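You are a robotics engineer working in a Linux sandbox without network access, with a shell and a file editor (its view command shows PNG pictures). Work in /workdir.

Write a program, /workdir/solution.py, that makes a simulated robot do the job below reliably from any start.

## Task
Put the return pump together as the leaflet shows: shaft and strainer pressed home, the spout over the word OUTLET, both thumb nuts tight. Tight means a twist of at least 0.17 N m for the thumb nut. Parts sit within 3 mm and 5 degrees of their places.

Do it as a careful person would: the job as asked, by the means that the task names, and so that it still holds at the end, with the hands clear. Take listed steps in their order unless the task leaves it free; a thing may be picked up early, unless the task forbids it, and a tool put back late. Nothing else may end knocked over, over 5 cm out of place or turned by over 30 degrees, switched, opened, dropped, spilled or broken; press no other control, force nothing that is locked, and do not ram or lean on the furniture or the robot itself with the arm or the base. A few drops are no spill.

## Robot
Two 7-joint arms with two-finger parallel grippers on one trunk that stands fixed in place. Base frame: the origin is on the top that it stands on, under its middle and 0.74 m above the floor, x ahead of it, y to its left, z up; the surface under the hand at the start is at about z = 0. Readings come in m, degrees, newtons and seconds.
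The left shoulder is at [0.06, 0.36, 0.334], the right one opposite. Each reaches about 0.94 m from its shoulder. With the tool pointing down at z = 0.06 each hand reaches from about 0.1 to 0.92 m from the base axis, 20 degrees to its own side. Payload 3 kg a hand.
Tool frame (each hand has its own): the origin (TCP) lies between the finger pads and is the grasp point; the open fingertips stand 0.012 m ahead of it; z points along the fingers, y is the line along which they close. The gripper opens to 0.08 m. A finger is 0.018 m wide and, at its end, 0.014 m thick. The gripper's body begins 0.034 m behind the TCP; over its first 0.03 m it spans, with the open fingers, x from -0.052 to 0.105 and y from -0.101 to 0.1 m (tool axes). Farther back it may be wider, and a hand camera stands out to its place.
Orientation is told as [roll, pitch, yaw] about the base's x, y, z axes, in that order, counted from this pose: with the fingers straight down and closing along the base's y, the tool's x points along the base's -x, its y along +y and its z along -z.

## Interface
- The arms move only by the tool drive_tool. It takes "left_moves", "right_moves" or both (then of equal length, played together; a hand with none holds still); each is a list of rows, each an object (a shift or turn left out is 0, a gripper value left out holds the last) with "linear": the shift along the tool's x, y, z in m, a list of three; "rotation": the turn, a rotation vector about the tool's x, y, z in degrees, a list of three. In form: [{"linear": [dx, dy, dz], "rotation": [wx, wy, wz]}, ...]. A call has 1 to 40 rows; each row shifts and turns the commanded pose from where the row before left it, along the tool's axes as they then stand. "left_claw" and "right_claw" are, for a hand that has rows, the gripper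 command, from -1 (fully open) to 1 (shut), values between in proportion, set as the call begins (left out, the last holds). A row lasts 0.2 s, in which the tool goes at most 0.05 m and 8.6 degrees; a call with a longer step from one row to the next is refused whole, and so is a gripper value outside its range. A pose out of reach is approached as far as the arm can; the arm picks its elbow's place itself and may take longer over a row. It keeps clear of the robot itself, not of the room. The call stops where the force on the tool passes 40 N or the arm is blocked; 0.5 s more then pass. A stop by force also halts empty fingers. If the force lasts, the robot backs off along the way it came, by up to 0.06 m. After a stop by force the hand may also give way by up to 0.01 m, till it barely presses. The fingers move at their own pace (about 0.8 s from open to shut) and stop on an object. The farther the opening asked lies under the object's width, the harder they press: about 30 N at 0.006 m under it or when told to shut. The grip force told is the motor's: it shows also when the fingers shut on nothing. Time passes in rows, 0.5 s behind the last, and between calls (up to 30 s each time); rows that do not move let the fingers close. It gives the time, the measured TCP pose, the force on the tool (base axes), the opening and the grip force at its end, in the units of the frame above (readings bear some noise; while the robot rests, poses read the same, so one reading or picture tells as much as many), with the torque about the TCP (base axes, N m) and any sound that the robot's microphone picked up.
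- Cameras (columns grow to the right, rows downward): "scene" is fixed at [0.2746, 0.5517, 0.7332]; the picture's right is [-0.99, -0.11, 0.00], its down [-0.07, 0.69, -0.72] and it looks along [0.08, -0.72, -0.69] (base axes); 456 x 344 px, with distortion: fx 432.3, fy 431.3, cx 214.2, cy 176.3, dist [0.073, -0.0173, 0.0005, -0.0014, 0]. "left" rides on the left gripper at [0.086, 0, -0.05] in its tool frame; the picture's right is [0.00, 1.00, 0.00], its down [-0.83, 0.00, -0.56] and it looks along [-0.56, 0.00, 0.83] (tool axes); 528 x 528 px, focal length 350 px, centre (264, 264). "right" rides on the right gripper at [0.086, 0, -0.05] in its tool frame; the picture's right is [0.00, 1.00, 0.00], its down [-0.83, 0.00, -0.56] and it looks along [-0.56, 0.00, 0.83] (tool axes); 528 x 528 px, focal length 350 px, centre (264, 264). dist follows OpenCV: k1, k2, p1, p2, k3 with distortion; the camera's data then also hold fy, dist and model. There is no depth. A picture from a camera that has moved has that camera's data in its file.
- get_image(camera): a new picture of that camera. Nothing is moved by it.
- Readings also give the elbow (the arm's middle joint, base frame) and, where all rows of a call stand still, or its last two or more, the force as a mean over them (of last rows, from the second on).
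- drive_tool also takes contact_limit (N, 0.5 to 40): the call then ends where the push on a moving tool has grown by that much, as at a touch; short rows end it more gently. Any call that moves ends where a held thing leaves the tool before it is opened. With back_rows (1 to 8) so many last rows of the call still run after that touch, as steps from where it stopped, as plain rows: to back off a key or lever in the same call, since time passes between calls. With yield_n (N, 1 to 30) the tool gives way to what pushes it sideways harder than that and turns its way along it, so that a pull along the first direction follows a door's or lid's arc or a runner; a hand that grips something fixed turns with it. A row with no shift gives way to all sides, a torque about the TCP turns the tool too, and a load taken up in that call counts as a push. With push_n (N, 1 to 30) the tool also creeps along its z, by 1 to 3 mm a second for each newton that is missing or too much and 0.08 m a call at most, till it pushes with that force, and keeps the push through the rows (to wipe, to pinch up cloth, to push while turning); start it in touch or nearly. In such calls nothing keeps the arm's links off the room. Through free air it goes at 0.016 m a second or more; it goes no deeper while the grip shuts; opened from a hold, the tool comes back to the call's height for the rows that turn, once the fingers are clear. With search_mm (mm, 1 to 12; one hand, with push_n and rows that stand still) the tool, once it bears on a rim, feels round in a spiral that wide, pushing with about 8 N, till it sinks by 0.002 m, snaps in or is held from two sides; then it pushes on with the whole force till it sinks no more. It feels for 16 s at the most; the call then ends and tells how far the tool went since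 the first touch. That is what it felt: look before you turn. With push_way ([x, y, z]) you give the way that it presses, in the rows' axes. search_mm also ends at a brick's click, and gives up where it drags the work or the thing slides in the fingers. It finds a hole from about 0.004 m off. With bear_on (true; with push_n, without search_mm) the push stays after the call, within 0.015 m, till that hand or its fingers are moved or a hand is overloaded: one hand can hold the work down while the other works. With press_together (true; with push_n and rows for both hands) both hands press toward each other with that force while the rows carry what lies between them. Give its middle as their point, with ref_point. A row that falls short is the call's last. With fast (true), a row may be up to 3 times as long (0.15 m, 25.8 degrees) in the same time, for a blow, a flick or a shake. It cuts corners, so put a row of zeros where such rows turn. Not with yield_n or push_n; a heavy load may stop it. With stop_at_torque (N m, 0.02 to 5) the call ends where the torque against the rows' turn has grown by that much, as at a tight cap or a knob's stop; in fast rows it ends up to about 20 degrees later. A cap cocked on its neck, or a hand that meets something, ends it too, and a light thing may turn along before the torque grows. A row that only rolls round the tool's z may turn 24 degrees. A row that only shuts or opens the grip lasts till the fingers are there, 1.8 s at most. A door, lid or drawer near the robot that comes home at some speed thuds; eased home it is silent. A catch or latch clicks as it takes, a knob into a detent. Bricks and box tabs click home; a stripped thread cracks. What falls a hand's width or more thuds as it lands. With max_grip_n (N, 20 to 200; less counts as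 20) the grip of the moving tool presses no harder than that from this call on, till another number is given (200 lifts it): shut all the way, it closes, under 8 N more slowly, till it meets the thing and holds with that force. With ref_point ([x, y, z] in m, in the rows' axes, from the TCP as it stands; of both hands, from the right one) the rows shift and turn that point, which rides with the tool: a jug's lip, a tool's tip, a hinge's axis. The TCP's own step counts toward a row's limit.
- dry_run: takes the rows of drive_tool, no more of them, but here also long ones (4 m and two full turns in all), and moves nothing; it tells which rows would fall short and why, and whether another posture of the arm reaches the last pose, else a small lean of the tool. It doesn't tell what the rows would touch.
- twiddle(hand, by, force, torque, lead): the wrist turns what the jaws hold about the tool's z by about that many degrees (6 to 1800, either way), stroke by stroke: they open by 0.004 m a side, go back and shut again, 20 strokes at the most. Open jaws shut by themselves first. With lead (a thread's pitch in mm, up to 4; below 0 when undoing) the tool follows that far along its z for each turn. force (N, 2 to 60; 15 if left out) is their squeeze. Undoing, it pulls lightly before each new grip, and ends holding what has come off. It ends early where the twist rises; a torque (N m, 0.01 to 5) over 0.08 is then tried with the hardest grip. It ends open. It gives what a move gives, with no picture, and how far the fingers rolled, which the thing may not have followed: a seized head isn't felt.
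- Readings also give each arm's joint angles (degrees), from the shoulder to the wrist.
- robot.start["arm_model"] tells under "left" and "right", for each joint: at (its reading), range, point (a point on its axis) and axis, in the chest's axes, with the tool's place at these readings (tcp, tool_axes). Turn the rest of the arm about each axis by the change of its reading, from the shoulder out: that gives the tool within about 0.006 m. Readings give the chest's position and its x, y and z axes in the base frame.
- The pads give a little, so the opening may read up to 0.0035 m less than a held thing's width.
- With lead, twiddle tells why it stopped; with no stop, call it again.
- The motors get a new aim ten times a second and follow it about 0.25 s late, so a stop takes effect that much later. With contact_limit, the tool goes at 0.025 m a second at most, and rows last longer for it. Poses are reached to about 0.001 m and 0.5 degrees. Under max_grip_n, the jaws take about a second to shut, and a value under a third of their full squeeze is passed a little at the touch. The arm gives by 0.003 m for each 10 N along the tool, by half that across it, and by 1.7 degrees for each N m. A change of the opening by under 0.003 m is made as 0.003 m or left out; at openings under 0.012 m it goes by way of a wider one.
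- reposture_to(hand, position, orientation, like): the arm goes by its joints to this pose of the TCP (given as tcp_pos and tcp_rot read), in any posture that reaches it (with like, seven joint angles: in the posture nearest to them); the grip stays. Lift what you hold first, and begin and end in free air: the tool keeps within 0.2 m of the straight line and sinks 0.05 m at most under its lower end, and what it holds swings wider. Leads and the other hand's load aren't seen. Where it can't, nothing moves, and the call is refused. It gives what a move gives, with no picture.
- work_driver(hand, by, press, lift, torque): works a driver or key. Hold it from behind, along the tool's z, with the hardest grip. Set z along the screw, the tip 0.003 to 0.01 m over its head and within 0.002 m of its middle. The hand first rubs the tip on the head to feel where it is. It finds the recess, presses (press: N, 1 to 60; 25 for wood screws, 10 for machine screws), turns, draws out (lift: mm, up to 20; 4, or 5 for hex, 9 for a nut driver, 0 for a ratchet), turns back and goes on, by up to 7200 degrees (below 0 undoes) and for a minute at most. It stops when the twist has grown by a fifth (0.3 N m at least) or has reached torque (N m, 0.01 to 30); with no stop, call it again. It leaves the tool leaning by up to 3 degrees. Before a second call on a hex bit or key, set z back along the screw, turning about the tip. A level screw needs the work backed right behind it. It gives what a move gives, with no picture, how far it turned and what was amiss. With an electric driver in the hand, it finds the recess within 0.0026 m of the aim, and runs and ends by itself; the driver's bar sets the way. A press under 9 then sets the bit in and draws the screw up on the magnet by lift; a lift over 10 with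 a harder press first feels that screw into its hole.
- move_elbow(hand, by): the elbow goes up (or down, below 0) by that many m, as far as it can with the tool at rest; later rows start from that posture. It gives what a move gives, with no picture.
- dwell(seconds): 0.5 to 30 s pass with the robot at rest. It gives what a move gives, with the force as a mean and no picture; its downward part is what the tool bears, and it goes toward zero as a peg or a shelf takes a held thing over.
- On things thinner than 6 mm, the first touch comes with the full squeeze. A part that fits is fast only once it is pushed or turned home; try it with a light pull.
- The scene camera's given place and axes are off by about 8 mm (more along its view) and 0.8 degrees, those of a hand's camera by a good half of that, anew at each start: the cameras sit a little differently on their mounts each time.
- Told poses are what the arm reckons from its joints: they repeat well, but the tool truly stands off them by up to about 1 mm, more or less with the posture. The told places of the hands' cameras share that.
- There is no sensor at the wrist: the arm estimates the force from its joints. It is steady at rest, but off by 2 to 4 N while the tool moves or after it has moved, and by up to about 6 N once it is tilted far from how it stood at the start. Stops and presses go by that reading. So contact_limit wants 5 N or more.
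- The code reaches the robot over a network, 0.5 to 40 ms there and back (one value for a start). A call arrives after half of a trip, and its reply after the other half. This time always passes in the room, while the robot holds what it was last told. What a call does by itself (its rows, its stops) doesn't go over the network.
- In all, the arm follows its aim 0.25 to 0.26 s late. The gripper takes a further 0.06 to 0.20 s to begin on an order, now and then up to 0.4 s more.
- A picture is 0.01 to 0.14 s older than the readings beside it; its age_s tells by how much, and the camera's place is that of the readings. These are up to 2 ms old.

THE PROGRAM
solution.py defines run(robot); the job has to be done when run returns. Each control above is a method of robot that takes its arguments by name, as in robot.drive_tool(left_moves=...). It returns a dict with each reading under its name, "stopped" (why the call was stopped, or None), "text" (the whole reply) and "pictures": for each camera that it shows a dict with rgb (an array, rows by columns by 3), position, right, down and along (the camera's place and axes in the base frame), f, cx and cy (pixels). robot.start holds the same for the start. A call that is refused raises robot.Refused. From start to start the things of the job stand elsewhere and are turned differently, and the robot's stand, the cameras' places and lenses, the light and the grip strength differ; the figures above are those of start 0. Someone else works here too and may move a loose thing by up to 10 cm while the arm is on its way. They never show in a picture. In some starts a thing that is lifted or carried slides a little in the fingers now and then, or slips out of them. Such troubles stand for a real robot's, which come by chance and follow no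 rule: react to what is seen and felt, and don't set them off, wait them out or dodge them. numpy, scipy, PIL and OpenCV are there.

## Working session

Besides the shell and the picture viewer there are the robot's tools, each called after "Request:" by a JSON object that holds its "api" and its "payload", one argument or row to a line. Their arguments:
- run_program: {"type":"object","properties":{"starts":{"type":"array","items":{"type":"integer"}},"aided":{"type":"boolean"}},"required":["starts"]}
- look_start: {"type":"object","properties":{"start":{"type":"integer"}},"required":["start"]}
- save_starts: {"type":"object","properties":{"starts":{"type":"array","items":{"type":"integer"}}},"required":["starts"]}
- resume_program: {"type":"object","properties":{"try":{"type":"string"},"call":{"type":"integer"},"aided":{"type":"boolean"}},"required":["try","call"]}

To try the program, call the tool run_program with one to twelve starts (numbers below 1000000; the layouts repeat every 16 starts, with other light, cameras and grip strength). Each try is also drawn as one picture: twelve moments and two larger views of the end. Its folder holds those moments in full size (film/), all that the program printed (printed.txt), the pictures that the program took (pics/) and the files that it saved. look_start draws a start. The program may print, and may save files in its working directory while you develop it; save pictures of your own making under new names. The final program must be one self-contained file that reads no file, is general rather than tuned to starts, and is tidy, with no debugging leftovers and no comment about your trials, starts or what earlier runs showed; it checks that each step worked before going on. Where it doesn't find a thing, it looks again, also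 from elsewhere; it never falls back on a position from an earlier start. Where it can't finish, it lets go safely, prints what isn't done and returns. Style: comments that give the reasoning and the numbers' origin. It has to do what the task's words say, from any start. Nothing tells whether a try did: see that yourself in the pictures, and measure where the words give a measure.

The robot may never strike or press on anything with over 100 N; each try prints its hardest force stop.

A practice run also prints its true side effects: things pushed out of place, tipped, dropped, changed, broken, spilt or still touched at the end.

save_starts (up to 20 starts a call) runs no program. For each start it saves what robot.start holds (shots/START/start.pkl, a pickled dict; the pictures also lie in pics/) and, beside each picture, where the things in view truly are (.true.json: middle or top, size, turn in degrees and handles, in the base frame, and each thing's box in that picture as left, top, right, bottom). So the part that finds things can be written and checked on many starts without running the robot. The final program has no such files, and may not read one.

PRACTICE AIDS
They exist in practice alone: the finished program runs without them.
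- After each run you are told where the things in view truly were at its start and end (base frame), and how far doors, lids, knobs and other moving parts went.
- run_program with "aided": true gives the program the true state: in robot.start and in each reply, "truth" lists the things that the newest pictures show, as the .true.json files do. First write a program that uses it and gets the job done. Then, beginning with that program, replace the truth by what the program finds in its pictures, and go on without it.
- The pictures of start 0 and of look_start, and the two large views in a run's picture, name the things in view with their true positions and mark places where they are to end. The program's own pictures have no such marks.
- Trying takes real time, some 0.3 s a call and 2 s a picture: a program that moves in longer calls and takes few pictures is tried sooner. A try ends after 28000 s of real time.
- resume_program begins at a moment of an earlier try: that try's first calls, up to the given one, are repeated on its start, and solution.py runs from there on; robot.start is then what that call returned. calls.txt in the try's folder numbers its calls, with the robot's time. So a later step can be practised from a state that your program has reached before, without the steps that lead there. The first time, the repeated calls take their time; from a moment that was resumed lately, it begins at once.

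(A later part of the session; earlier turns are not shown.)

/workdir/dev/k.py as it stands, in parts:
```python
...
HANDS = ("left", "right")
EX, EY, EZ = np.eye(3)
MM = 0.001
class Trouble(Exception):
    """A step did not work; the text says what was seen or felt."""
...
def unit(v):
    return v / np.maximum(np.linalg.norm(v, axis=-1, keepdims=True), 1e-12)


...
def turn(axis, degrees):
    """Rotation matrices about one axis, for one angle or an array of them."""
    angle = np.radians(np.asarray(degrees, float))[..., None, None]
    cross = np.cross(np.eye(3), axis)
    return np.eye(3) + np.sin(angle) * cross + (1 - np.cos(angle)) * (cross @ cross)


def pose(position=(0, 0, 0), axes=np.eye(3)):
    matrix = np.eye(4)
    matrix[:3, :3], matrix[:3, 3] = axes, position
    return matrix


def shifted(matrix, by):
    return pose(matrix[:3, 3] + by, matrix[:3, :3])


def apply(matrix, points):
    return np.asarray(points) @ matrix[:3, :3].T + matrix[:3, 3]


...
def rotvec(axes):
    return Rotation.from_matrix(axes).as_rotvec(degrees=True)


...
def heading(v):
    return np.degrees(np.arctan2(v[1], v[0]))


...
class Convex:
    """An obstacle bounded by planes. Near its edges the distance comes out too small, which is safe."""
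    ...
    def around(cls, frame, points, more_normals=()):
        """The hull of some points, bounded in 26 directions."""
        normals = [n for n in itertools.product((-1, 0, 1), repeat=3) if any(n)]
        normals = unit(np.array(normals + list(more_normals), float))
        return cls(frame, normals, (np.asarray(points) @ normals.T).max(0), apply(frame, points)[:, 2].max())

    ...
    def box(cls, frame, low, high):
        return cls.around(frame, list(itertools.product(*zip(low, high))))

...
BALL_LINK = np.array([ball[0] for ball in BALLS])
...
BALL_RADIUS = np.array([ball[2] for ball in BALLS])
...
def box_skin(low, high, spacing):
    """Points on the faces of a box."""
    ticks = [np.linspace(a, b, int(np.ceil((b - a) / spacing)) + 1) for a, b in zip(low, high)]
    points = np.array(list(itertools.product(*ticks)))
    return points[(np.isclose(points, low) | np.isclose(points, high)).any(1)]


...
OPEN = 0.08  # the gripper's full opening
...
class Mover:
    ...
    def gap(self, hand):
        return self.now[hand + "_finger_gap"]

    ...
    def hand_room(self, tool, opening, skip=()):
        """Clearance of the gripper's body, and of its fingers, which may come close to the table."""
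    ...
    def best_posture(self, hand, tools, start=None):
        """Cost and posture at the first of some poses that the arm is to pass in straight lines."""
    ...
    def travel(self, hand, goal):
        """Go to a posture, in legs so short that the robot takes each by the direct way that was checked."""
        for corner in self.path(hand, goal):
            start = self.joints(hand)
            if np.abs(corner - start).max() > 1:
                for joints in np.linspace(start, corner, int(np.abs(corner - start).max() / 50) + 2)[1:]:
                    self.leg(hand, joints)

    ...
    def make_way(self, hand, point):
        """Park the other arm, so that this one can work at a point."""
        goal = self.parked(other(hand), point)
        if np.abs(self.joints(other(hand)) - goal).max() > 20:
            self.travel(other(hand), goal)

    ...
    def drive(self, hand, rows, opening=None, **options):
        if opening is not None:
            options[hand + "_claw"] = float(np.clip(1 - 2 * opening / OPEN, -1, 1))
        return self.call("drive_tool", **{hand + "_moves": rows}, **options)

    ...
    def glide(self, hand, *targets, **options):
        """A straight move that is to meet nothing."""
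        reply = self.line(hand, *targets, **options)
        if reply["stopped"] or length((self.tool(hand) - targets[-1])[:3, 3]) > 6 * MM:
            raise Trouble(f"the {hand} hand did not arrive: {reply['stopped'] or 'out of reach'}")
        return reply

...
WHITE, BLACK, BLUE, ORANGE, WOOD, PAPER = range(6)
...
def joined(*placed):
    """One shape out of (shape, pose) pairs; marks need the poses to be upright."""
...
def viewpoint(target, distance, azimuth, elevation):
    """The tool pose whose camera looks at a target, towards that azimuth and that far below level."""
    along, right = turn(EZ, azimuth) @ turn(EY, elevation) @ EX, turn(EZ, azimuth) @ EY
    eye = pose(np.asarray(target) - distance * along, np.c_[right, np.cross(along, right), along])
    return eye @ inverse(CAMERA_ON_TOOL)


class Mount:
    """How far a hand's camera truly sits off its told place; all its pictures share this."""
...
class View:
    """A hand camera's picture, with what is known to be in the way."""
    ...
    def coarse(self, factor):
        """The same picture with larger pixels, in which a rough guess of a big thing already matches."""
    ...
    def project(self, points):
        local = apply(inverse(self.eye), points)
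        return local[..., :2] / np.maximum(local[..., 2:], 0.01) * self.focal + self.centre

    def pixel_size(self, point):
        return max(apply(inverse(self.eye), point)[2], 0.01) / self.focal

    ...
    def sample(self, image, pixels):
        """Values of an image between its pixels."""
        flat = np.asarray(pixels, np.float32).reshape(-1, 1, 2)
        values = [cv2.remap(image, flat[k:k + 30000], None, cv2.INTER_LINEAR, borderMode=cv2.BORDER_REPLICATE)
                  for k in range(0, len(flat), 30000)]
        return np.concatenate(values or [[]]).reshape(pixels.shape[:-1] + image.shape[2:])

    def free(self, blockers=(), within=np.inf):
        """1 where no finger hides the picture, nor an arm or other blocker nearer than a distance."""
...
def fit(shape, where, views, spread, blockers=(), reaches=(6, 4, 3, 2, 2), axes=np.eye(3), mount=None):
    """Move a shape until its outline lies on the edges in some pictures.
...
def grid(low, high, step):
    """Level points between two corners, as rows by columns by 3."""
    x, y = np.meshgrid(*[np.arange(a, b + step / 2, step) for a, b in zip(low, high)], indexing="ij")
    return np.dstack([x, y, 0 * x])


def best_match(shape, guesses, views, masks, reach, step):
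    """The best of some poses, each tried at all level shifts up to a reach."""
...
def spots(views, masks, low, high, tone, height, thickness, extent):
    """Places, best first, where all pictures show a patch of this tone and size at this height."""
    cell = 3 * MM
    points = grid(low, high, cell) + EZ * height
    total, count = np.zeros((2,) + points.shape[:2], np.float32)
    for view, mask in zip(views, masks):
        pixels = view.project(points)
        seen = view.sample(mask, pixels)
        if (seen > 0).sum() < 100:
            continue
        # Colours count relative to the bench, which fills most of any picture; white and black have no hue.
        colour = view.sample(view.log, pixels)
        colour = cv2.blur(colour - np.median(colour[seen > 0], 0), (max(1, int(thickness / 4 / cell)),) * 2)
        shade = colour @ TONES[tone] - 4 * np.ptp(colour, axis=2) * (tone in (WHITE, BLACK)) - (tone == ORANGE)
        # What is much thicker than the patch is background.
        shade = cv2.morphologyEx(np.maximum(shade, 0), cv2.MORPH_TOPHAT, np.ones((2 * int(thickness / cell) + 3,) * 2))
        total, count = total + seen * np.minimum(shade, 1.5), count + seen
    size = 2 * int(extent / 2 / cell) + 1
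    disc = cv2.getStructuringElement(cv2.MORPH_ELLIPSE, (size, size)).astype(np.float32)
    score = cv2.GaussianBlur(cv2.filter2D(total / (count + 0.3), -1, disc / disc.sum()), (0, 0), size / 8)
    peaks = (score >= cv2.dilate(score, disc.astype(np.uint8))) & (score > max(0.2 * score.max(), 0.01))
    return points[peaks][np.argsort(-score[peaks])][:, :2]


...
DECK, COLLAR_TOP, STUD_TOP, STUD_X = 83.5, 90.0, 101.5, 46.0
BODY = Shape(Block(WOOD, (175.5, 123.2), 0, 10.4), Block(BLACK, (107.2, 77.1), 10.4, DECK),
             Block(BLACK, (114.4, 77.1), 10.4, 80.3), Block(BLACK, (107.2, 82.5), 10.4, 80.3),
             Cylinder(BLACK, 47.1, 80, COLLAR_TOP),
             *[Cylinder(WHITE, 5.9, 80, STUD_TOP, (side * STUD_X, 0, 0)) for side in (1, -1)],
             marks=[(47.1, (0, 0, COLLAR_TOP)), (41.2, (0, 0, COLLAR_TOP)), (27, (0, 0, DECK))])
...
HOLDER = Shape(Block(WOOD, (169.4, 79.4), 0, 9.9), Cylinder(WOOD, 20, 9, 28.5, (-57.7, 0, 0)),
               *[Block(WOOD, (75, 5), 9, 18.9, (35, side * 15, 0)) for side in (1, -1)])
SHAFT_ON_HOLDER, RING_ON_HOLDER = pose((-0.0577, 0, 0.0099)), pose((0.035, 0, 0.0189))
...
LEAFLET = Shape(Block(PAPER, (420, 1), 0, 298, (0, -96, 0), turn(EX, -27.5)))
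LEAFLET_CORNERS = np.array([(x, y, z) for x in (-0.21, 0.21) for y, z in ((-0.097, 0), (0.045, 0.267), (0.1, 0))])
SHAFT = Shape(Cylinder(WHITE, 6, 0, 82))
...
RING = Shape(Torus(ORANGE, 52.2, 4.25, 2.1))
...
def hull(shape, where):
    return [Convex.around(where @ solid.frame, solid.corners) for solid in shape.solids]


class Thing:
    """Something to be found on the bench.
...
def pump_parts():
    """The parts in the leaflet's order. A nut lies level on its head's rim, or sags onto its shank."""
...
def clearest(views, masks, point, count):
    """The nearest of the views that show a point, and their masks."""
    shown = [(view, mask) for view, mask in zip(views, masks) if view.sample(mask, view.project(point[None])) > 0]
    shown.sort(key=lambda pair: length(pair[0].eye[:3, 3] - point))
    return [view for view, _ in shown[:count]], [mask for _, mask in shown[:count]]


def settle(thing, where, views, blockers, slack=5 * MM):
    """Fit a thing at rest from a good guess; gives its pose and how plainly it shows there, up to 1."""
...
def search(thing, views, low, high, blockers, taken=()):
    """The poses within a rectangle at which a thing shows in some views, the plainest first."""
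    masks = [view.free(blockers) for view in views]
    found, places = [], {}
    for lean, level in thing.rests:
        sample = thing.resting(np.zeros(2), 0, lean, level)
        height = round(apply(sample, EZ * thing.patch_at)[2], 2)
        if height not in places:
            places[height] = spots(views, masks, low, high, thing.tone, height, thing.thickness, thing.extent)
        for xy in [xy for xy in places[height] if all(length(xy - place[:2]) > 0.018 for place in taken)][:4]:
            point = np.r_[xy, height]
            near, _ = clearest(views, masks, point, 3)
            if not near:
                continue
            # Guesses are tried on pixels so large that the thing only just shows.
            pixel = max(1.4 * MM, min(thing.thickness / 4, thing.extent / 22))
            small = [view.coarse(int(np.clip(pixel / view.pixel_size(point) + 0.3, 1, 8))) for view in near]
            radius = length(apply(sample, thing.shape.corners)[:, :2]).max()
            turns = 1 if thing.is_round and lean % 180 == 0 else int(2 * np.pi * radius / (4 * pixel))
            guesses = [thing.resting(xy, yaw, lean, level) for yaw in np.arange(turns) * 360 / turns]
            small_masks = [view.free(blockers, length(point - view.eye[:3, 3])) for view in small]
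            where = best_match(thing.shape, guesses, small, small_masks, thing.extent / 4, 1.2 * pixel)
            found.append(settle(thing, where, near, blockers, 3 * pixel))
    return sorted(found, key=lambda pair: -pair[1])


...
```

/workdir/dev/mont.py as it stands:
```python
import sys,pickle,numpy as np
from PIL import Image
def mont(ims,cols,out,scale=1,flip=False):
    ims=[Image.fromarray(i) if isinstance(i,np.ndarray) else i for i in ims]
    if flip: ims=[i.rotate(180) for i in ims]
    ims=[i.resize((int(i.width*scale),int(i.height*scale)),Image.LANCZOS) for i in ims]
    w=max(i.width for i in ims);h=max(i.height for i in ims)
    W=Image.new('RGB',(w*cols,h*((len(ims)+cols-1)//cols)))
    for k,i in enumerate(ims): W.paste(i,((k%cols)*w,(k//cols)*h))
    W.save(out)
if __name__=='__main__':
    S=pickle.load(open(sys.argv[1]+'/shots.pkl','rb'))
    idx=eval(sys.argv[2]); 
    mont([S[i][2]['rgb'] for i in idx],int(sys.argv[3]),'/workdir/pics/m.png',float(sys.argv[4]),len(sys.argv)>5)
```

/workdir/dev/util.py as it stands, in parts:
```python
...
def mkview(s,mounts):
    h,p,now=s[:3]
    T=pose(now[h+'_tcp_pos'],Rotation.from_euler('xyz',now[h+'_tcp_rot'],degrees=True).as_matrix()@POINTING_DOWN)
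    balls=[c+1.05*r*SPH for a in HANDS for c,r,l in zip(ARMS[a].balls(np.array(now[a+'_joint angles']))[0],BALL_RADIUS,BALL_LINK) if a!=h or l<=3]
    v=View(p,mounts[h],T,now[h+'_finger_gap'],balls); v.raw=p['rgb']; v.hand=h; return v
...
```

View /workdir/pics/m.png

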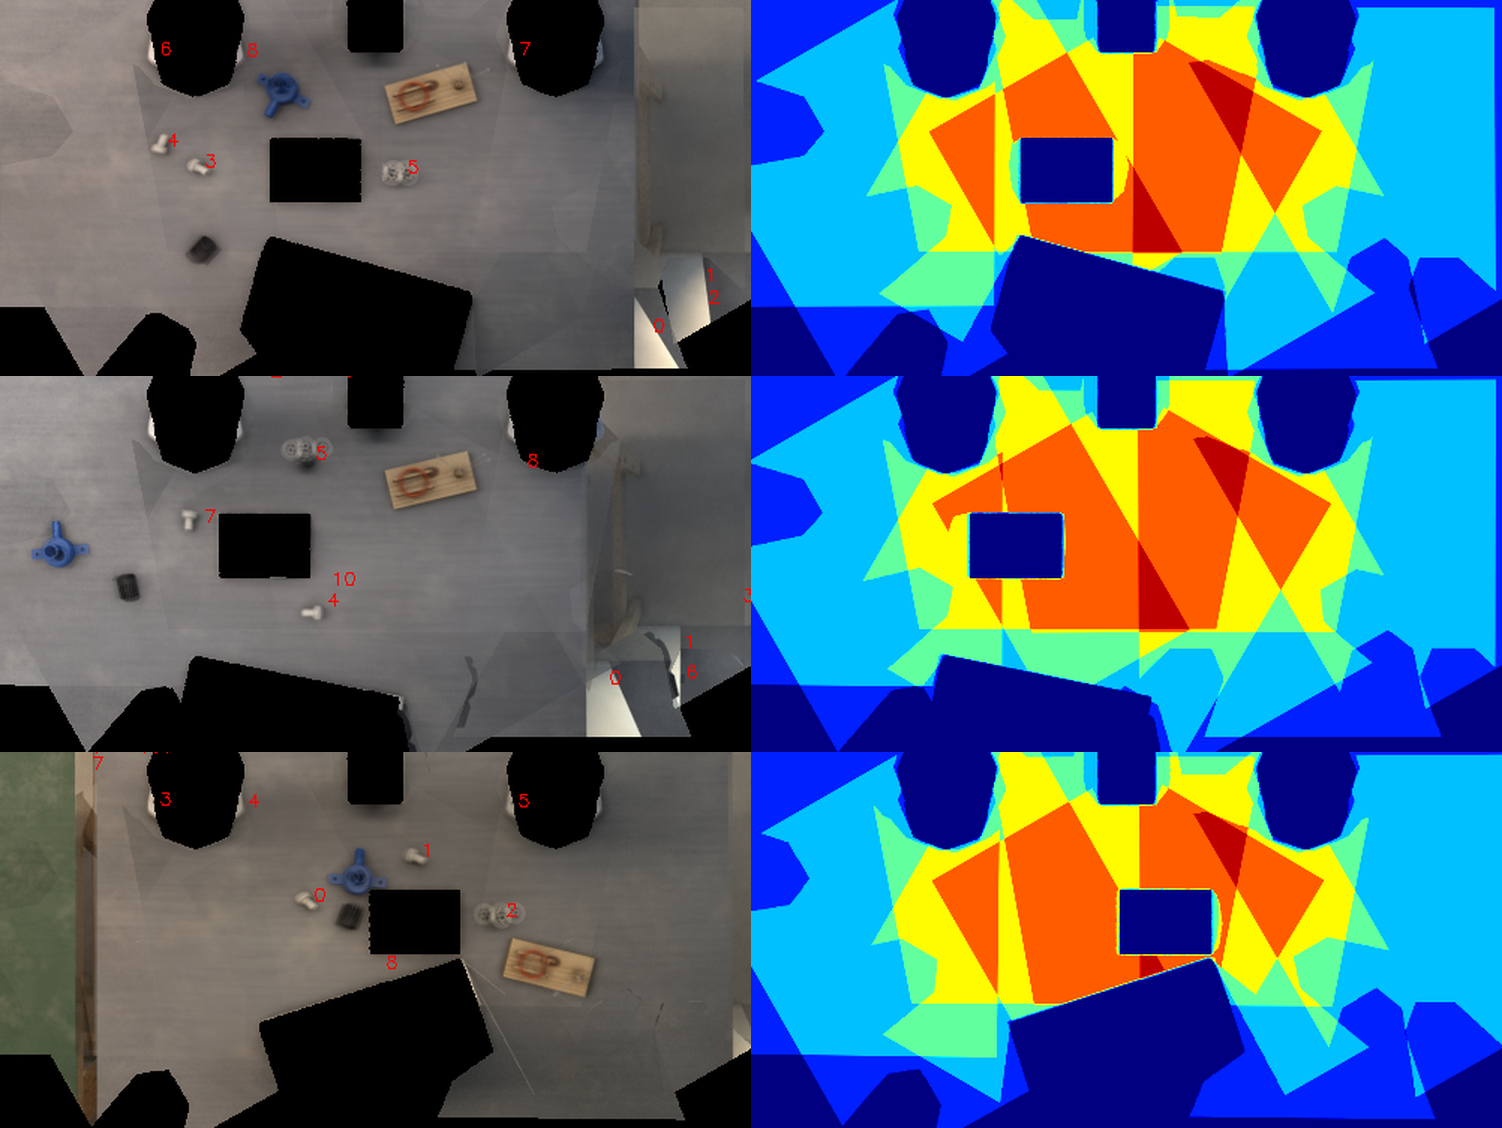

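```bash
cd /workdir; python - <<'EOF'
p='src/e_view.py'; s=open(p).read()
s=s.replace("total / (count + 0.3)","total / (count + 1)")
open(p,'w').write(s)
p='src/f_parts.py'; s=open(p).read()
s=s.replace("for place in taken)][:4]:","for place in taken)][:6]:")
open(p,'w').write(s)
EOF
cat > src/h_look.py <<'EOF'
# ------------------------------------------------------------------ finding everything
# What of the robot itself could be taken for a part: the trunk, and the plates under the arms.
ROBOT_BLOCKERS = [box_skin(low, high, 1) for low, high in (
    ((-0.065, -0.052, 0), (0.045, 0.052, 0.08)), ((-0.135, -0.035, 0.07), (0.075, 0.035, 0.115)),
    ((-0.14, -0.022, 0.1), (0.01, 0.022, 0.5)),
    ((-0.1, 0.26, 0), (0.085, 0.46, 0.02)), ((-0.1, -0.46, 0), (0.085, -0.26, 0.02)))]
SPHERE = unit(np.array([n for n in itertools.product((-1, 0, 1), repeat=3) if any(n)], float))
BENCH = (-0.05, -0.75), (0.7, 0.75)  # as far as the hands can work
# Views of the left hand that cover its half of the bench from 0.5 m: place, azimuths and elevation.
ANY_AZIMUTH = range(0, 360, 30)
SURVEY = [((0.2, 0.62), ANY_AZIMUTH, 90), ((0.32, 0.38), ANY_AZIMUTH, 90), ((0.5, 0.15), (-30, 0, 30), 62),
          ((0.34, 0.1), ANY_AZIMUTH, 90), ((0.14, -0.12), (180,), 75)]
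# True things score 0.7 to 1 in settle(); other things of their colour mostly stay under this.
PLAIN = 0.55


class Watcher(Planner):
    """Knows where the things are, and looks again where they no longer are."""

    def __init__(self, robot):
        super().__init__(robot)
        self.mounts = {hand: Mount() for hand in HANDS}
        self.body = Thing("pump body", BODY, (BLACK, 70, 80, 90))
        self.holder = Thing("holder", HOLDER, (WOOD, 10, 80, 100))
        self.parts = pump_parts()
        self.leaflet = None
        # Until the leaflet is found, it may stand anywhere ahead.
        self.obstacles["leaflet"] = [Convex.box(pose(), (0.3, -0.6, 0), (0.8, 0.6, 0.27))]

    def picture(self, hand):
        picture = self.call("get_image", camera=hand)["pictures"][hand]
        balls = [centre + 1.05 * radius * SPHERE for arm in HANDS
                 for centre, radius, link in zip(self.arms[arm].balls(self.joints(arm))[0], BALL_RADIUS, BALL_LINK)
                 if arm != hand or link <= 3]
        return View(picture, self.mounts[hand], self.tool(hand), self.gap(hand), balls)

    def look(self, target, distance, directions, hands=HANDS):
        """A picture of a point from the handiest of some (azimuth, elevation) directions; None if there is none."""
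        options = []
        for hand, (azimuth, elevation) in itertools.product(hands, directions):
            tool = viewpoint(target, distance, azimuth, elevation)
            if self.hand_room(tool, OPEN) > 0.02:
                options.append((*self.best_posture(hand, [tool]), hand, tool))
        for cost, joints, hand, tool in sorted(options, key=lambda option: option[0])[:3]:
            if cost < 6:
                try:
                    self.make_way(hand, tool[:3, 3])
                    self.travel(hand, joints)
                except Trouble:
                    continue
                self.drive(hand, [{"linear": [0, 0, 0]}], OPEN)
                return self.picture(hand)
        return None

    def note(self, thing, where):
        thing.where = where
        self.obstacles.pop(thing.name, None)
        if where is not None:
            self.obstacles[thing.name] = hull(thing.shape, where)

    def blockers(self, *but):
        """Corner points of everything else that is known, which may hide a thing or be taken for it."""
        known = [thing.corners for thing in [self.body, self.holder] + self.parts
                 if thing.where is not None and thing not in but]
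        return known + ROBOT_BLOCKERS + ([] if self.leaflet is None else [apply(self.leaflet, LEAFLET_CORNERS)])

    # -- the first look round

    def survey(self, turned=0):
        views = []
        for hand, side in zip(HANDS, (1, -1)):
            for (x, y), azimuths, elevation in SURVEY:
                target = np.r_[turn(EZ, turned)[:2, :2] @ (0.04, 0) + (x - 0.04, side * y), 0]
                views.append(self.look(target, 0.52, [(azimuth, elevation) for azimuth in azimuths], [hand]))
        return [view for view in views if view]

    def find_leaflet(self, views):
        """It is large, so coarse pictures do; it faces the robot, give or take 45 degrees."""
        views = [view.coarse(4) for view in views]
        guesses = [pose((0.56, 0, 0), turn(EZ, yaw)) for yaw in range(-135, -44, 5)]
        where = best_match(LEAFLET, guesses, views, [view.free() for view in views], (0.18, 0.42), 0.012)
        where, support = fit(LEAFLET, where, views, [0.02, 0.02, MM, 0, 0, 5], reaches=(4, 3, 2))
        if support > 0.5:
            self.leaflet = where
            # Widened by the 10 mm that this fit may be off.
            corners = LEAFLET_CORNERS + np.sign(LEAFLET_CORNERS) * 0.01
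            self.obstacles["leaflet"] = [Convex.around(where, corners, [(0, -0.267, 0.142), (0, 0.267, 0.055)])]

    def find_body(self, views):
        """The body, and each camera's mount from how the body looks in its different views."""
        found = search(self.body, [view.coarse(3) for view in views], *BENCH, self.blockers(self.body))
        if not found or found[0][1] < 0.35:
            raise Trouble("the pump body was not found")
        self.note(self.body, found[0][0])
        for hand in HANDS:
            own = [view for view in views if view.mount is self.mounts[hand]]
            self.calibrate(hand, own, (9, 7, 5, 4, 3, 2))
            # Views from all round separate the camera's offset from the body's place.
            for side in (45, 135, 225, 315):
                view = self.look(apply(self.body.where, EZ * 0.07), 0.21,
                                 itertools.product((side - 30, side, side + 30), (55, 70)), [hand])
                own += [view] if view else []
                views += [view] if view else []
            self.calibrate(hand, own, (9, 7, 5, 4, 3, 2, 2))
            self.mounts[hand].known = True
        where, support = fit(BODY, self.body.where, views, [2 * MM] * 3 + [0, 0, 1], self.blockers(self.body))
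        if support < 0.5:
            raise Trouble("the pictures of the pump body do not agree")
        self.note(self.body, self.outlet_side(where, views))

    def calibrate(self, hand, views, reaches):
        where, _ = fit(BODY, self.body.where, views, [5 * MM, 5 * MM, 1 * MM, 0, 0, 2], self.blockers(self.body),
                       reaches, mount=self.mounts[hand])
        self.note(self.body, where)

    def outlet_side(self, where, views):
        """Turn the body's frame so that the white lettering on its black deck is on the -y side."""
        word = grid((-0.014, -0.0375), (0.014, -0.0325), 0.5 * MM).reshape(-1, 3) + EZ * DECK * MM
        frames = where, where @ pose(axes=turn(EZ, 180))
        mottled = np.zeros(2)
        for view in views:
            pixels = view.project(np.array([apply(frame, word) for frame in frames]))
            if view.sample(view.free(), pixels).min() > 0:
                mottled += view.sample(view.log, pixels).mean(2).std(1)
        if mottled.max() < 2 * mottled.min() or mottled.max() == 0:
            raise Trouble("the word OUTLET was not found")
        return frames[mottled.argmax()]

    def find_holder(self, views):
        """The board alone looks much the same from both ends; the shaft and the ring tell them apart."""
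        found = search(self.holder, views, *BENCH, self.blockers(self.holder, *self.parts))
        if found and found[0][1] > PLAIN:
            laden = Thing("", joined((HOLDER, pose()), (SHAFT, SHAFT_ON_HOLDER), (RING, RING_ON_HOLDER)), (WOOD, 0, 0, 0))
            ends = [settle(laden, found[0][0] @ pose(axes=turn(EZ, yaw)), views, self.blockers(self.holder, *self.parts))
                    for yaw in (0, 180)]
            self.note(self.holder, max(ends, key=lambda end: end[1])[0])


EOF
cat > src/z_run.py <<'EOF'
def run(robot):
    pass
EOF
cat > dev/dlib.py <<'EOF'
# ---- dev wrappers
import pickle,time,os
np.set_printoptions(suppress=True,linewidth=190,precision=4)
def mmv(v): return (np.asarray(v)*1000).round(1)
class Dev:
    n=0
    def call(s,control,**a):
        r=super().call(control,**a); s.n+=1
        if 'truth' in r and control=='get_image': s.true=r['truth']
        return r
    def picture(s,hand):
        v=super().picture(hand); s.shots=getattr(s,'shots',[])
        s.shots.append((hand,s.now['pictures'][hand],{k:x for k,x in s.now.items() if k not in('pictures','arm_model','text')},s.n)); return v
    def dump(s): pickle.dump(s.shots,open('shots.pkl','wb'))
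EOF
cat > dev/d.sh <<'EOF'
cd /workdir; cat src/[a-y]_*.py > dev/k.py; cat dev/k.py dev/dlib.py dev/$1.py > solution.py; python -c "import solution"
EOF
cat > dev/x5.py <<'EOF'
class D(Dev,Watcher): pass
def run(robot):
    m=D(robot); t=time.process_time()
    try:
        for h in HANDS:
            m.glide(h,shifted(m.tool(h),EZ*max(0,0.42-m.tool(h)[2,3])))
        V=m.survey(); print('views',len(V),m.n,time.process_time()-t)
        m.find_leaflet(V); print('leaflet',m.leaflet[:2,3],heading(m.leaflet[:3,0]))
        m.find_body(V); print('body',mmv(m.body.where[:3,3]),heading(m.body.where[:3,0]),len(V),m.n,time.process_time()-t)
        for h in HANDS: print(h,mmv(m.mounts[h].error[:3,3]),rotvec(m.mounts[h].error[:3,:3]))
        m.find_holder(V); print('holder',mmv(m.holder.where[:3,3]),heading(m.holder.where[:3,0]),time.process_time()-t)
        pickle.dump((m.leaflet,m.body.where,m.holder.where,{h:m.mounts[h].error for h in HANDS}),open('state.pkl','wb'))
    finally: m.dump()
EOF
sh dev/d.sh x5
```

```text
(no output)
```

Request:
{"api": "run_program", "payload": {
  "starts": [0,1,2,3,4,5,6,7],
  "aided": true
}}

```text
start 0: the program ran to its end; ended at 126 s after 88 calls; force stops 0; side effects: none; picture: runs/035_start0/film.png
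truly, at the start (base frame, m): impeller middle [0.296, 0.044, 0.033], turned -42.0 degrees; orange seal ring middle [0.145, 0.077, 0.021], turned -74.0 degrees; blue pump cover middle [0.142, -0.193, 0.021], turned 61.0 degrees; ceramic shaft middle [0.119, 0.166, 0.051], turned -74.0 degrees; thumb nut middle [0.285, -0.353, 0.013], turned 62.0 degrees; thumb nut middle [0.237, -0.427, 0.013], turned 158.0 degrees; intake strainer middle [0.447, -0.345, 0.018], turned 138.0 degrees; leaflet middle [0.577, -0.037, 0.133], turned -106.0 degrees
truly, at the end (base frame, m): impeller middle [0.296, 0.044, 0.033], turned -42.0 degrees; orange seal ring middle [0.145, 0.077, 0.021], turned -74.0 degrees; blue pump cover middle [0.142, -0.193, 0.021], turned 61.0 degrees; ceramic shaft middle [0.119, 0.166, 0.051], turned -74.0 degrees; thumb nut middle [0.285, -0.353, 0.013], turned 62.0 degrees; thumb nut middle [0.237, -0.427, 0.013], turned 158.0 degrees; intake strainer middle [0.447, -0.345, 0.018], turned 138.0 degrees; pump parts holder middle [0.135, 0.11, 0.014], turned -74.0 degrees; leaflet middle [0.577, -0.037, 0.133], turned -106.0 degrees
views 10 43 0.58584309
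leaflet [ 0.5803 -0.0343] -105.71318308177983
body [ 289.9 -120.1   -0. ] -89.9886057519989 18 88 11.773781582
left [1.4 1.5 1.6] [-0.155  -0.6098  0.035 ]
right [0.4 1.6 1.9] [-0.2103  0.0196  0.0189]
holder [135.5 110.9  -0.6] -73.98555592400395 13.712712159

start 1: the program ran to its end; ended at 126 s after 88 calls; force stops 0; side effects: none; picture: runs/035_start1/film.png
truly, at the start (base frame, m): impeller middle [0.459, 0.158, 0.033], turned 159.0 degrees; orange seal ring middle [0.12, 0.164, 0.021], turned -106.0 degrees; blue pump cover middle [0.392, -0.161, 0.021], turned 116.0 degrees; ceramic shaft middle [0.146, 0.254, 0.051], turned -106.0 degrees; thumb nut middle [0.248, -0.341, 0.013], turned 43.0 degrees; thumb nut middle [0.398, -0.494, 0.013], turned -46.0 degrees; intake strainer middle [0.224, -0.225, 0.018], turned 157.0 degrees; leaflet middle [0.578, -0.157, 0.133], turned -91.0 degrees
truly, at the end (base frame, m): impeller middle [0.459, 0.158, 0.033], turned 159.0 degrees; orange seal ring middle [0.12, 0.164, 0.021], turned -106.0 degrees; blue pump cover middle [0.392, -0.161, 0.021], turned 116.0 degrees; ceramic shaft middle [0.146, 0.254, 0.051], turned -106.0 degrees; thumb nut middle [0.248, -0.341, 0.013], turned 43.0 degrees; thumb nut middle [0.398, -0.494, 0.013], turned -46.0 degrees; intake strainer middle [0.224, -0.225, 0.018], turned 157.0 degrees; leaflet middle [0.578, -0.157, 0.133], turned -91.0 degrees; pump parts holder middle [0.13, 0.198, 0.014], turned -106.0 degrees
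views 10 43 0.627638334
leaflet [ 0.5817 -0.1591] -90.72164883212206
body [290.3 -20.3  -0.2] -89.91160852616565 18 88 11.181695993
left [-0.2  5.4  4.9] [ 0.0961  0.3204 -0.3391]
right [ 2.7 -3.4 -1. ] [-0.3062  0.0385 -0.1072]
holder [130.5 197.5  -0.8] -106.25399117963616 13.105675915

start 2: the program ran to its end; ended at 121 s after 87 calls; force stops 0; side effects: none; picture: runs/035_start2/film.png
truly, at the start (base frame, m): impeller middle [0.207, 0.318, 0.033], turned 159.0 degrees; orange seal ring middle [0.353, 0.368, 0.021], turned -109.0 degrees; ceramic shaft middle [0.384, 0.456, 0.051], turned -109.0 degrees; thumb nut middle [0.24, -0.003, 0.013], turned 83.0 degrees; thumb nut middle [0.084, -0.039, 0.013], turned 64.0 degrees; intake strainer middle [0.373, -0.022, 0.018], turned 35.0 degrees; leaflet middle [0.62, 0.069, 0.133], turned -95.0 degrees; pump parts holder middle [0.365, 0.401, 0.014], turned -109.0 degrees
truly, at the end (base frame, m): impeller middle [0.207, 0.318, 0.033], turned 159.0 degrees; orange seal ring middle [0.353, 0.368, 0.021], turned -109.0 degrees; thumb nut middle [0.24, -0.003, 0.013], turned 83.0 degrees; thumb nut middle [0.084, -0.039, 0.013], turned 64.0 degrees; intake strainer middle [0.373, -0.022, 0.018], turned 35.0 degrees; pump parts holder middle [0.365, 0.401, 0.014], turned -109.0 degrees; leaflet middle [0.62, 0.069, 0.133], turned -95.0 degrees
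views 10 43 0.578731329
leaflet [0.6243 0.0711] -94.87085401514464
body [289.9 180.4   0.5] -89.99183368406739 18 87 10.224294318
left [-3.6 -1.8 -8.3] [0.0388 0.1825 0.4826]
right [-1.1  0.6 -5.2] [ 0.5633 -0.1199 -0.3996]
holder [364.2 401.3   0.4] -109.2290071955271 12.313386838

start 3: the program ran to its end; ended at 120 s after 87 calls; force stops 0; side effects: none; picture: runs/035_start3/film.png
truly, at the start (base frame, m): impeller middle [0.294, 0.348, 0.033], turned -131.0 degrees; orange seal ring middle [0.153, 0.472, 0.021], turned -116.0 degrees; blue pump cover middle [0.294, -0.034, 0.021], turned 11.0 degrees; ceramic shaft middle [0.194, 0.555, 0.051], turned -116.0 degrees; thumb nut middle [0.369, -0.19, 0.013], turned 103.0 degrees; thumb nut middle [0.27, -0.142, 0.013], turned 19.0 degrees; intake strainer middle [0.191, -0.249, 0.018], turned 74.0 degrees
truly, at the end (base frame, m): impeller middle [0.294, 0.348, 0.033], turned -131.0 degrees; blue pump cover middle [0.294, -0.034, 0.021], turned 11.0 degrees; ceramic shaft middle [0.194, 0.555, 0.051], turned -116.0 degrees; thumb nut middle [0.369, -0.19, 0.013], turned 103.0 degrees; thumb nut middle [0.27, -0.142, 0.013], turned 19.0 degrees; intake strainer middle [0.191, -0.249, 0.018], turned 74.0 degrees; leaflet middle [0.512, 0.311, 0.133], turned -85.0 degrees; pump parts holder middle [0.168, 0.503, 0.014], turned -116.0 degrees
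views 10 43 0.588866507
leaflet [0.514  0.3109] -84.67464425117778
body [289.6 179.6   0.5] -90.06001851593984 18 87 10.069066021
left [ 2.1  2.5 -2.2] [ 0.0443 -0.3119 -0.5061]
right [-1.7  2.1 -1.8] [-0.0397  0.4334  0.3637]
holder [167.8 502.8  -0.3] -116.37159698821316 12.093534696999999

start 4: the program ran to its end; ended at 125 s after 90 calls; force stops 0; side effects: none; picture: runs/035_start4/film.png
truly, at the start (base frame, m): impeller middle [0.221, 0.069, 0.033], turned -158.0 degrees; orange seal ring middle [0.128, 0.135, 0.021], turned -83.0 degrees; blue pump cover middle [0.144, -0.094, 0.021], turned 12.0 degrees; ceramic shaft middle [0.118, 0.227, 0.051], turned -83.0 degrees; thumb nut middle [0.203, -0.211, 0.013], turned 101.0 degrees; thumb nut middle [0.216, -0.279, 0.013], turned 35.0 degrees; intake strainer middle [0.35, -0.424, 0.018], turned 14.0 degrees; leaflet middle [0.65, -0.04, 0.133], turned -82.0 degrees
truly, at the end (base frame, m): impeller middle [0.221, 0.069, 0.033], turned -158.0 degrees; orange seal ring middle [0.128, 0.135, 0.021], turned -83.0 degrees; blue pump cover middle [0.144, -0.094, 0.021], turned 12.0 degrees; ceramic shaft middle [0.118, 0.227, 0.051], turned -83.0 degrees; thumb nut middle [0.203, -0.211, 0.013], turned 101.0 degrees; thumb nut middle [0.216, -0.279, 0.013], turned 35.0 degrees; intake strainer middle [0.35, -0.424, 0.018], turned 14.0 degrees; pump parts holder middle [0.124, 0.17, 0.014], turned -83.0 degrees; leaflet middle [0.65, -0.04, 0.133], turned -82.0 degrees
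views 10 43 0.6059485019999999
leaflet [ 0.6535 -0.0393] -84.06740234142201
body [ 290.1 -120.    -0.1] -89.96546117594416 18 90 11.491944102
left [-7.  -1.3  5.1] [ 0.0346  0.1821 -0.0646]
right [-1.9  1.9 -2.8] [ 0.08   -0.1225  0.5674]
holder [124.  168.8   0. ] -83.41325028373427 13.259124711999998

start 5: the program ran to its end; ended at 124 s after 86 calls; force stops 0; side effects: none; picture: runs/035_start5/film.png
truly, at the start (base frame, m): impeller middle [0.353, 0.256, 0.033], turned 103.0 degrees; orange seal ring middle [0.215, 0.32, 0.021], turned -85.0 degrees; blue pump cover middle [0.437, -0.024, 0.021], turned -79.0 degrees; ceramic shaft middle [0.207, 0.413, 0.051], turned -85.0 degrees; thumb nut middle [0.168, 0.04, 0.013], turned 136.0 degrees; thumb nut middle [0.36, -0.229, 0.013], turned 160.0 degrees; intake strainer middle [0.281, -0.266, 0.018], turned 120.0 degrees; leaflet middle [0.62, -0.053, 0.133], turned -93.0 degrees
truly, at the end (base frame, m): impeller middle [0.353, 0.256, 0.033], turned 103.0 degrees; orange seal ring middle [0.215, 0.32, 0.021], turned -85.0 degrees; blue pump cover middle [0.437, -0.024, 0.021], turned -79.0 degrees; ceramic shaft middle [0.207, 0.413, 0.051], turned -85.0 degrees; thumb nut middle [0.168, 0.04, 0.013], turned 136.0 degrees; thumb nut middle [0.36, -0.229, 0.013], turned 160.0 degrees; intake strainer middle [0.281, -0.266, 0.018], turned 120.0 degrees; pump parts holder middle [0.212, 0.355, 0.014], turned -85.0 degrees; leaflet middle [0.62, -0.053, 0.133], turned -93.0 degrees
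views 10 43 0.619606171
leaflet [ 0.6271 -0.0566] -93.00875844686806
body [291.1  29.8   0.2] -89.93328256107347 18 86 10.947305927999999
left [ 1.  -0.2  0.7] [ 0.4261 -0.4846 -0.2624]
right [-0.3  0.4  3.8] [-0.1966  0.3512  0.076 ]
holder [213.1 355.   -0.5] -85.04446828793222 12.669140540999999

start 6: the program ran to its end; ended at 125 s after 86 calls; force stops 0; side effects: none; picture: runs/035_start6/film.png
truly, at the start (base frame, m): impeller middle [0.341, 0.344, 0.033], turned 67.0 degrees; orange seal ring middle [0.109, 0.509, 0.021], turned -74.0 degrees; blue pump cover middle [0.215, -0.058, 0.021], turned 116.0 degrees; ceramic shaft middle [0.084, 0.599, 0.051], turned -74.0 degrees; thumb nut middle [0.368, 0.276, 0.013], turned 126.0 degrees; thumb nut middle [0.339, 0.104, 0.013], turned -36.0 degrees; intake strainer middle [0.109, -0.053, 0.018], turned 175.0 degrees; leaflet middle [0.552, 0.276, 0.133], turned -92.0 degrees; pump parts holder middle [0.099, 0.543, 0.014], turned -74.0 degrees
truly, at the end (base frame, m): impeller middle [0.341, 0.344, 0.033], turned 67.0 degrees; blue pump cover middle [0.215, -0.058, 0.021], turned 116.0 degrees; thumb nut middle [0.368, 0.276, 0.013], turned 126.0 degrees; thumb nut middle [0.339, 0.104, 0.013], turned -36.0 degrees; intake strainer middle [0.109, -0.053, 0.018], turned 175.0 degrees; leaflet middle [0.552, 0.276, 0.133], turned -92.0 degrees
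views 10 43 0.586131971
leaflet [0.5576 0.2732] -93.86542993486826
body [241.1 229.8   0.5] -89.92119787159113 16 86 10.26428762
left [-0.2 -5.5 -0.4] [0.395  0.0536 0.1227]
right [ 2.8 -0.6 -7.8] [-0.3058 -0.1551 -0.0802]
holder [ 99.5 543.2  -0.8] -74.09507406705279 12.303889827

start 7: the program ran to its end; ended at 128 s after 91 calls; force stops 0; side effects: none; picture: runs/035_start7/film.png
truly, at the start (base frame, m): impeller middle [0.28, 0.238, 0.033], turned 44.0 degrees; orange seal ring middle [0.373, 0.315, 0.021], turned -104.0 degrees; blue pump cover middle [0.19, -0.033, 0.021], turned -95.0 degrees; ceramic shaft middle [0.396, 0.405, 0.051], turned -104.0 degrees; thumb nut middle [0.25, -0.134, 0.013], turned 48.0 degrees; thumb nut middle [0.162, 0.083, 0.013], turned 65.0 degrees; intake strainer middle [0.28, -0.051, 0.018], turned -111.0 degrees; leaflet middle [0.518, 0.004, 0.133], turned -73.0 degrees; pump parts holder middle [0.382, 0.349, 0.014], turned -104.0 degrees
truly, at the end (base frame, m): impeller middle [0.28, 0.238, 0.033], turned 44.0 degrees; orange seal ring middle [0.373, 0.315, 0.021], turned -104.0 degrees; blue pump cover middle [0.19, -0.033, 0.021], turned -95.0 degrees; thumb nut middle [0.25, -0.134, 0.013], turned 48.0 degrees; thumb nut middle [0.162, 0.083, 0.013], turned 65.0 degrees; intake strainer middle [0.28, -0.051, 0.018], turned -111.0 degrees; leaflet middle [0.518, 0.004, 0.133], turned -73.0 degrees; pump parts holder middle [0.382, 0.349, 0.014], turned -104.0 degrees
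views 10 43 0.572051299
leaflet [0.517  0.0083] -70.94960943882697
body [289.3  78.9   0.6] -90.03393292396274 18 91 10.24519245
left [ 1.7  9.1 -0. ] [0.2297 0.7413 0.337 ]
right [3.3 0.5 9.3] [ 0.6916 -0.2645  0.5262]
holder [381.  348.8  -1.2] -103.99219437311824 12.349927141
```

```bash
cd /workdir
grep -h "step" runs/013_start0/printed.txt runs/014_start0/printed.txt | sed "s/'stops so far[^']*'//" | cut -c1-130 | head -22; echo; grep -h "step" runs/017_start0/printed.txt | sed "s/'stops so far[^']*'//" | cut -c1-130 | head -44; grep -n "heard" runs/01[5-8]_start0/printed.txt | cut -c1-160
```

```text
1 step [ 291.2 -119.8  108.4] F [0.1 2.5 3.6] gap 0.005 None []
2 step [ 291.7 -119.2  108.4] F [-0.9  0.3  8.6] gap 0.005 None []
3 step [ 291.6 -118.7  108.3] F [-0.1  0.7 11.9] gap 0.005 None []
4 step [ 291.2 -119.1  107.3] F [-0.5 -1.7 17.8] gap 0.005 None ['heard: snap']
5 step [ 291.3 -119.   107. ] F [-0.4 -2.5 20.2] gap 0.005 None []
6 step [ 291.6 -118.7  106.1] F [-1.1 -2.2 23.2] gap 0.0053 None []
7 step [ 291.8 -118.7  106.1] F [-3.3 -4.7 29.3] gap 0.0053 None []
8 step [ 292.  -118.6  106.1] F [-3.9 -6.2 32.8] gap 0.0053 None []
11 step [ 292.  -118.6  106.1] F [-3.5 -5.6 29.2] gap 0.0053 None []
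12 step [ 291.9 -118.9  106.1] F [-1.9 -3.2 21.5] gap 0.0053 None []
13 step [ 291.7 -118.9  106.1] F [ 0.6 -3.2 12.4] gap 0.0053 None []
14 step [ 291.5 -119.2  106.1] F [ 3.1 -0.7  4.2] gap 0.0053 None []
15 step [ 290.7 -119.8  106.1] F [2.2 0.5 0. ] gap 0.0053 None []
16 step [ 290.6 -120.1  106.1] F [ 2.2  1.9 -7.9] gap 0.005 None []
17 step [ 290.3 -120.   106.2] F [  3.5   2.7 -14.4] gap 0.005 None []
18 step [ 290.4 -119.7  112.9] F [ 0.4  0.3 -1.7] gap 0.005 None ['heard: pop']
19 step [ 290.2 -119.6  114.7] F [-0.8  1.2 -1.2] gap 0.005 None []
20 step [ 290.5 -119.6  116.7] F [0.2 1.7 0.3] gap 0.005 None []
21 step [ 290.5 -119.7  118.5] F [-0.3  1.9 -0.2] gap 0.005 None []
22 step [ 290.2 -119.4  120.5] F [2.  4.4 1.3] gap 0.005 None []
23 step [ 290.4 -119.3  122.4] F [ 1.5  1.3 -0.8] gap 0.005 None []
24 step [ 290.3 -119.6  124.4] F [ 0.4  1.5 -1.8] gap 0.005 None []

1 step [ 291.1 -119.1  109.8] F [-0.8 -3.3 15.6] gap 0.0367 None []
2 step [ 291.3 -119.2  108.5] F [-0.8 -2.4 14.7] gap 0.0367 None []
3 step [ 291.1 -119.1  107.4] F [-1.8 -1.8 15.8] gap 0.0367 None []
4 step [ 291.1 -119.1  107.3] F [-2.  -1.7 15.8] gap 0.0367 None []
5 step [ 291.1 -119.2  105.9] F [-1.3 -2.1 16.7] gap 0.0367 None []
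6 step [ 290.8 -119.2  104.6] F [-1.3 -3.9 16.9] gap 0.0367 None []
7 step [ 291.2 -119.2  103.2] F [-1.7  1.  15.6] gap 0.0367 None []
8 step [ 291.2 -119.1  103.2] F [-2.3 -2.1 18.1] gap 0.0367 None []
9 step [ 291.2 -119.1  103.2] F [-4.3 -3.9 23.7] gap 0.0367 None []
10 step [ 291.2 -119.1  103.2] F [-6.1 -5.5 28.6] gap 0.0367 None ['heard: pop']
11 step [ 291.2 -119.1  103.2] F [-8.1 -7.4 34. ] gap 0.0367 None []
runs/016_start0/printed.txt:11:11 step [ 290.5 -118.9  103.7] F [-1.3 -0.8 12. ] gap 0.0365 stopped in row 2 (right hand): the force on the tool passed its limi
runs/017_start0/printed.txt:10:10 step [ 291.2 -119.1  103.2] F [-6.1 -5.5 28.6] gap 0.0367 None ['heard: pop']
runs/017_start0/printed.txt:15:       ['heard: snap'] [-0.21, 0.17, 0.04]
```

```bash
cd /workdir/dev; cat > t9.py <<'EOF'
from util import *
mounts={h:Mount() for h in HANDS}
ims=[]
def crop(v,c,half):
    p=v.project(np.array(c)); z=360/(2*half/v.pixel_size(np.array(c)))
    M=np.array([[z,0,180-p[0]*z],[0,z,180-p[1]*z]])
    return cv2.warpAffine((255*(v.raw/255.)**0.6).astype(np.uint8),M,(360,360),flags=cv2.INTER_CUBIC)
S=pickle.load(open('/workdir/runs/033_start0/shots.pkl','rb'))
ims.append(crop(mkview(S[0],mounts),(0.447,-0.345,0.018),0.04))
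for i in (1,3,4): ims.append(crop(mkview(S[i],mounts),(0.46,-0.312,0.018),0.04))
for s,c in ((7,(0.28,-0.051,0.018)),(2,(0.373,-0.022,0.018))):
    S=pickle.load(open(f'/workdir/runs/035_start{s}/shots.pkl','rb')); st=pickle.load(open(f'/workdir/runs/035_start{s}/state.pkl','rb'))
    for h in HANDS: mounts[h].error=st[3][h]
    V=[mkview(x,mounts) for x in S]; V,_=clearest(V,[v.free() for v in V],np.array(c),4)
    ims+=[crop(v,c,0.04) for v in V]
mont(ims,4,'/workdir/pics/m.png',1)
EOF
python t9.py
```

```text
(no output)
```

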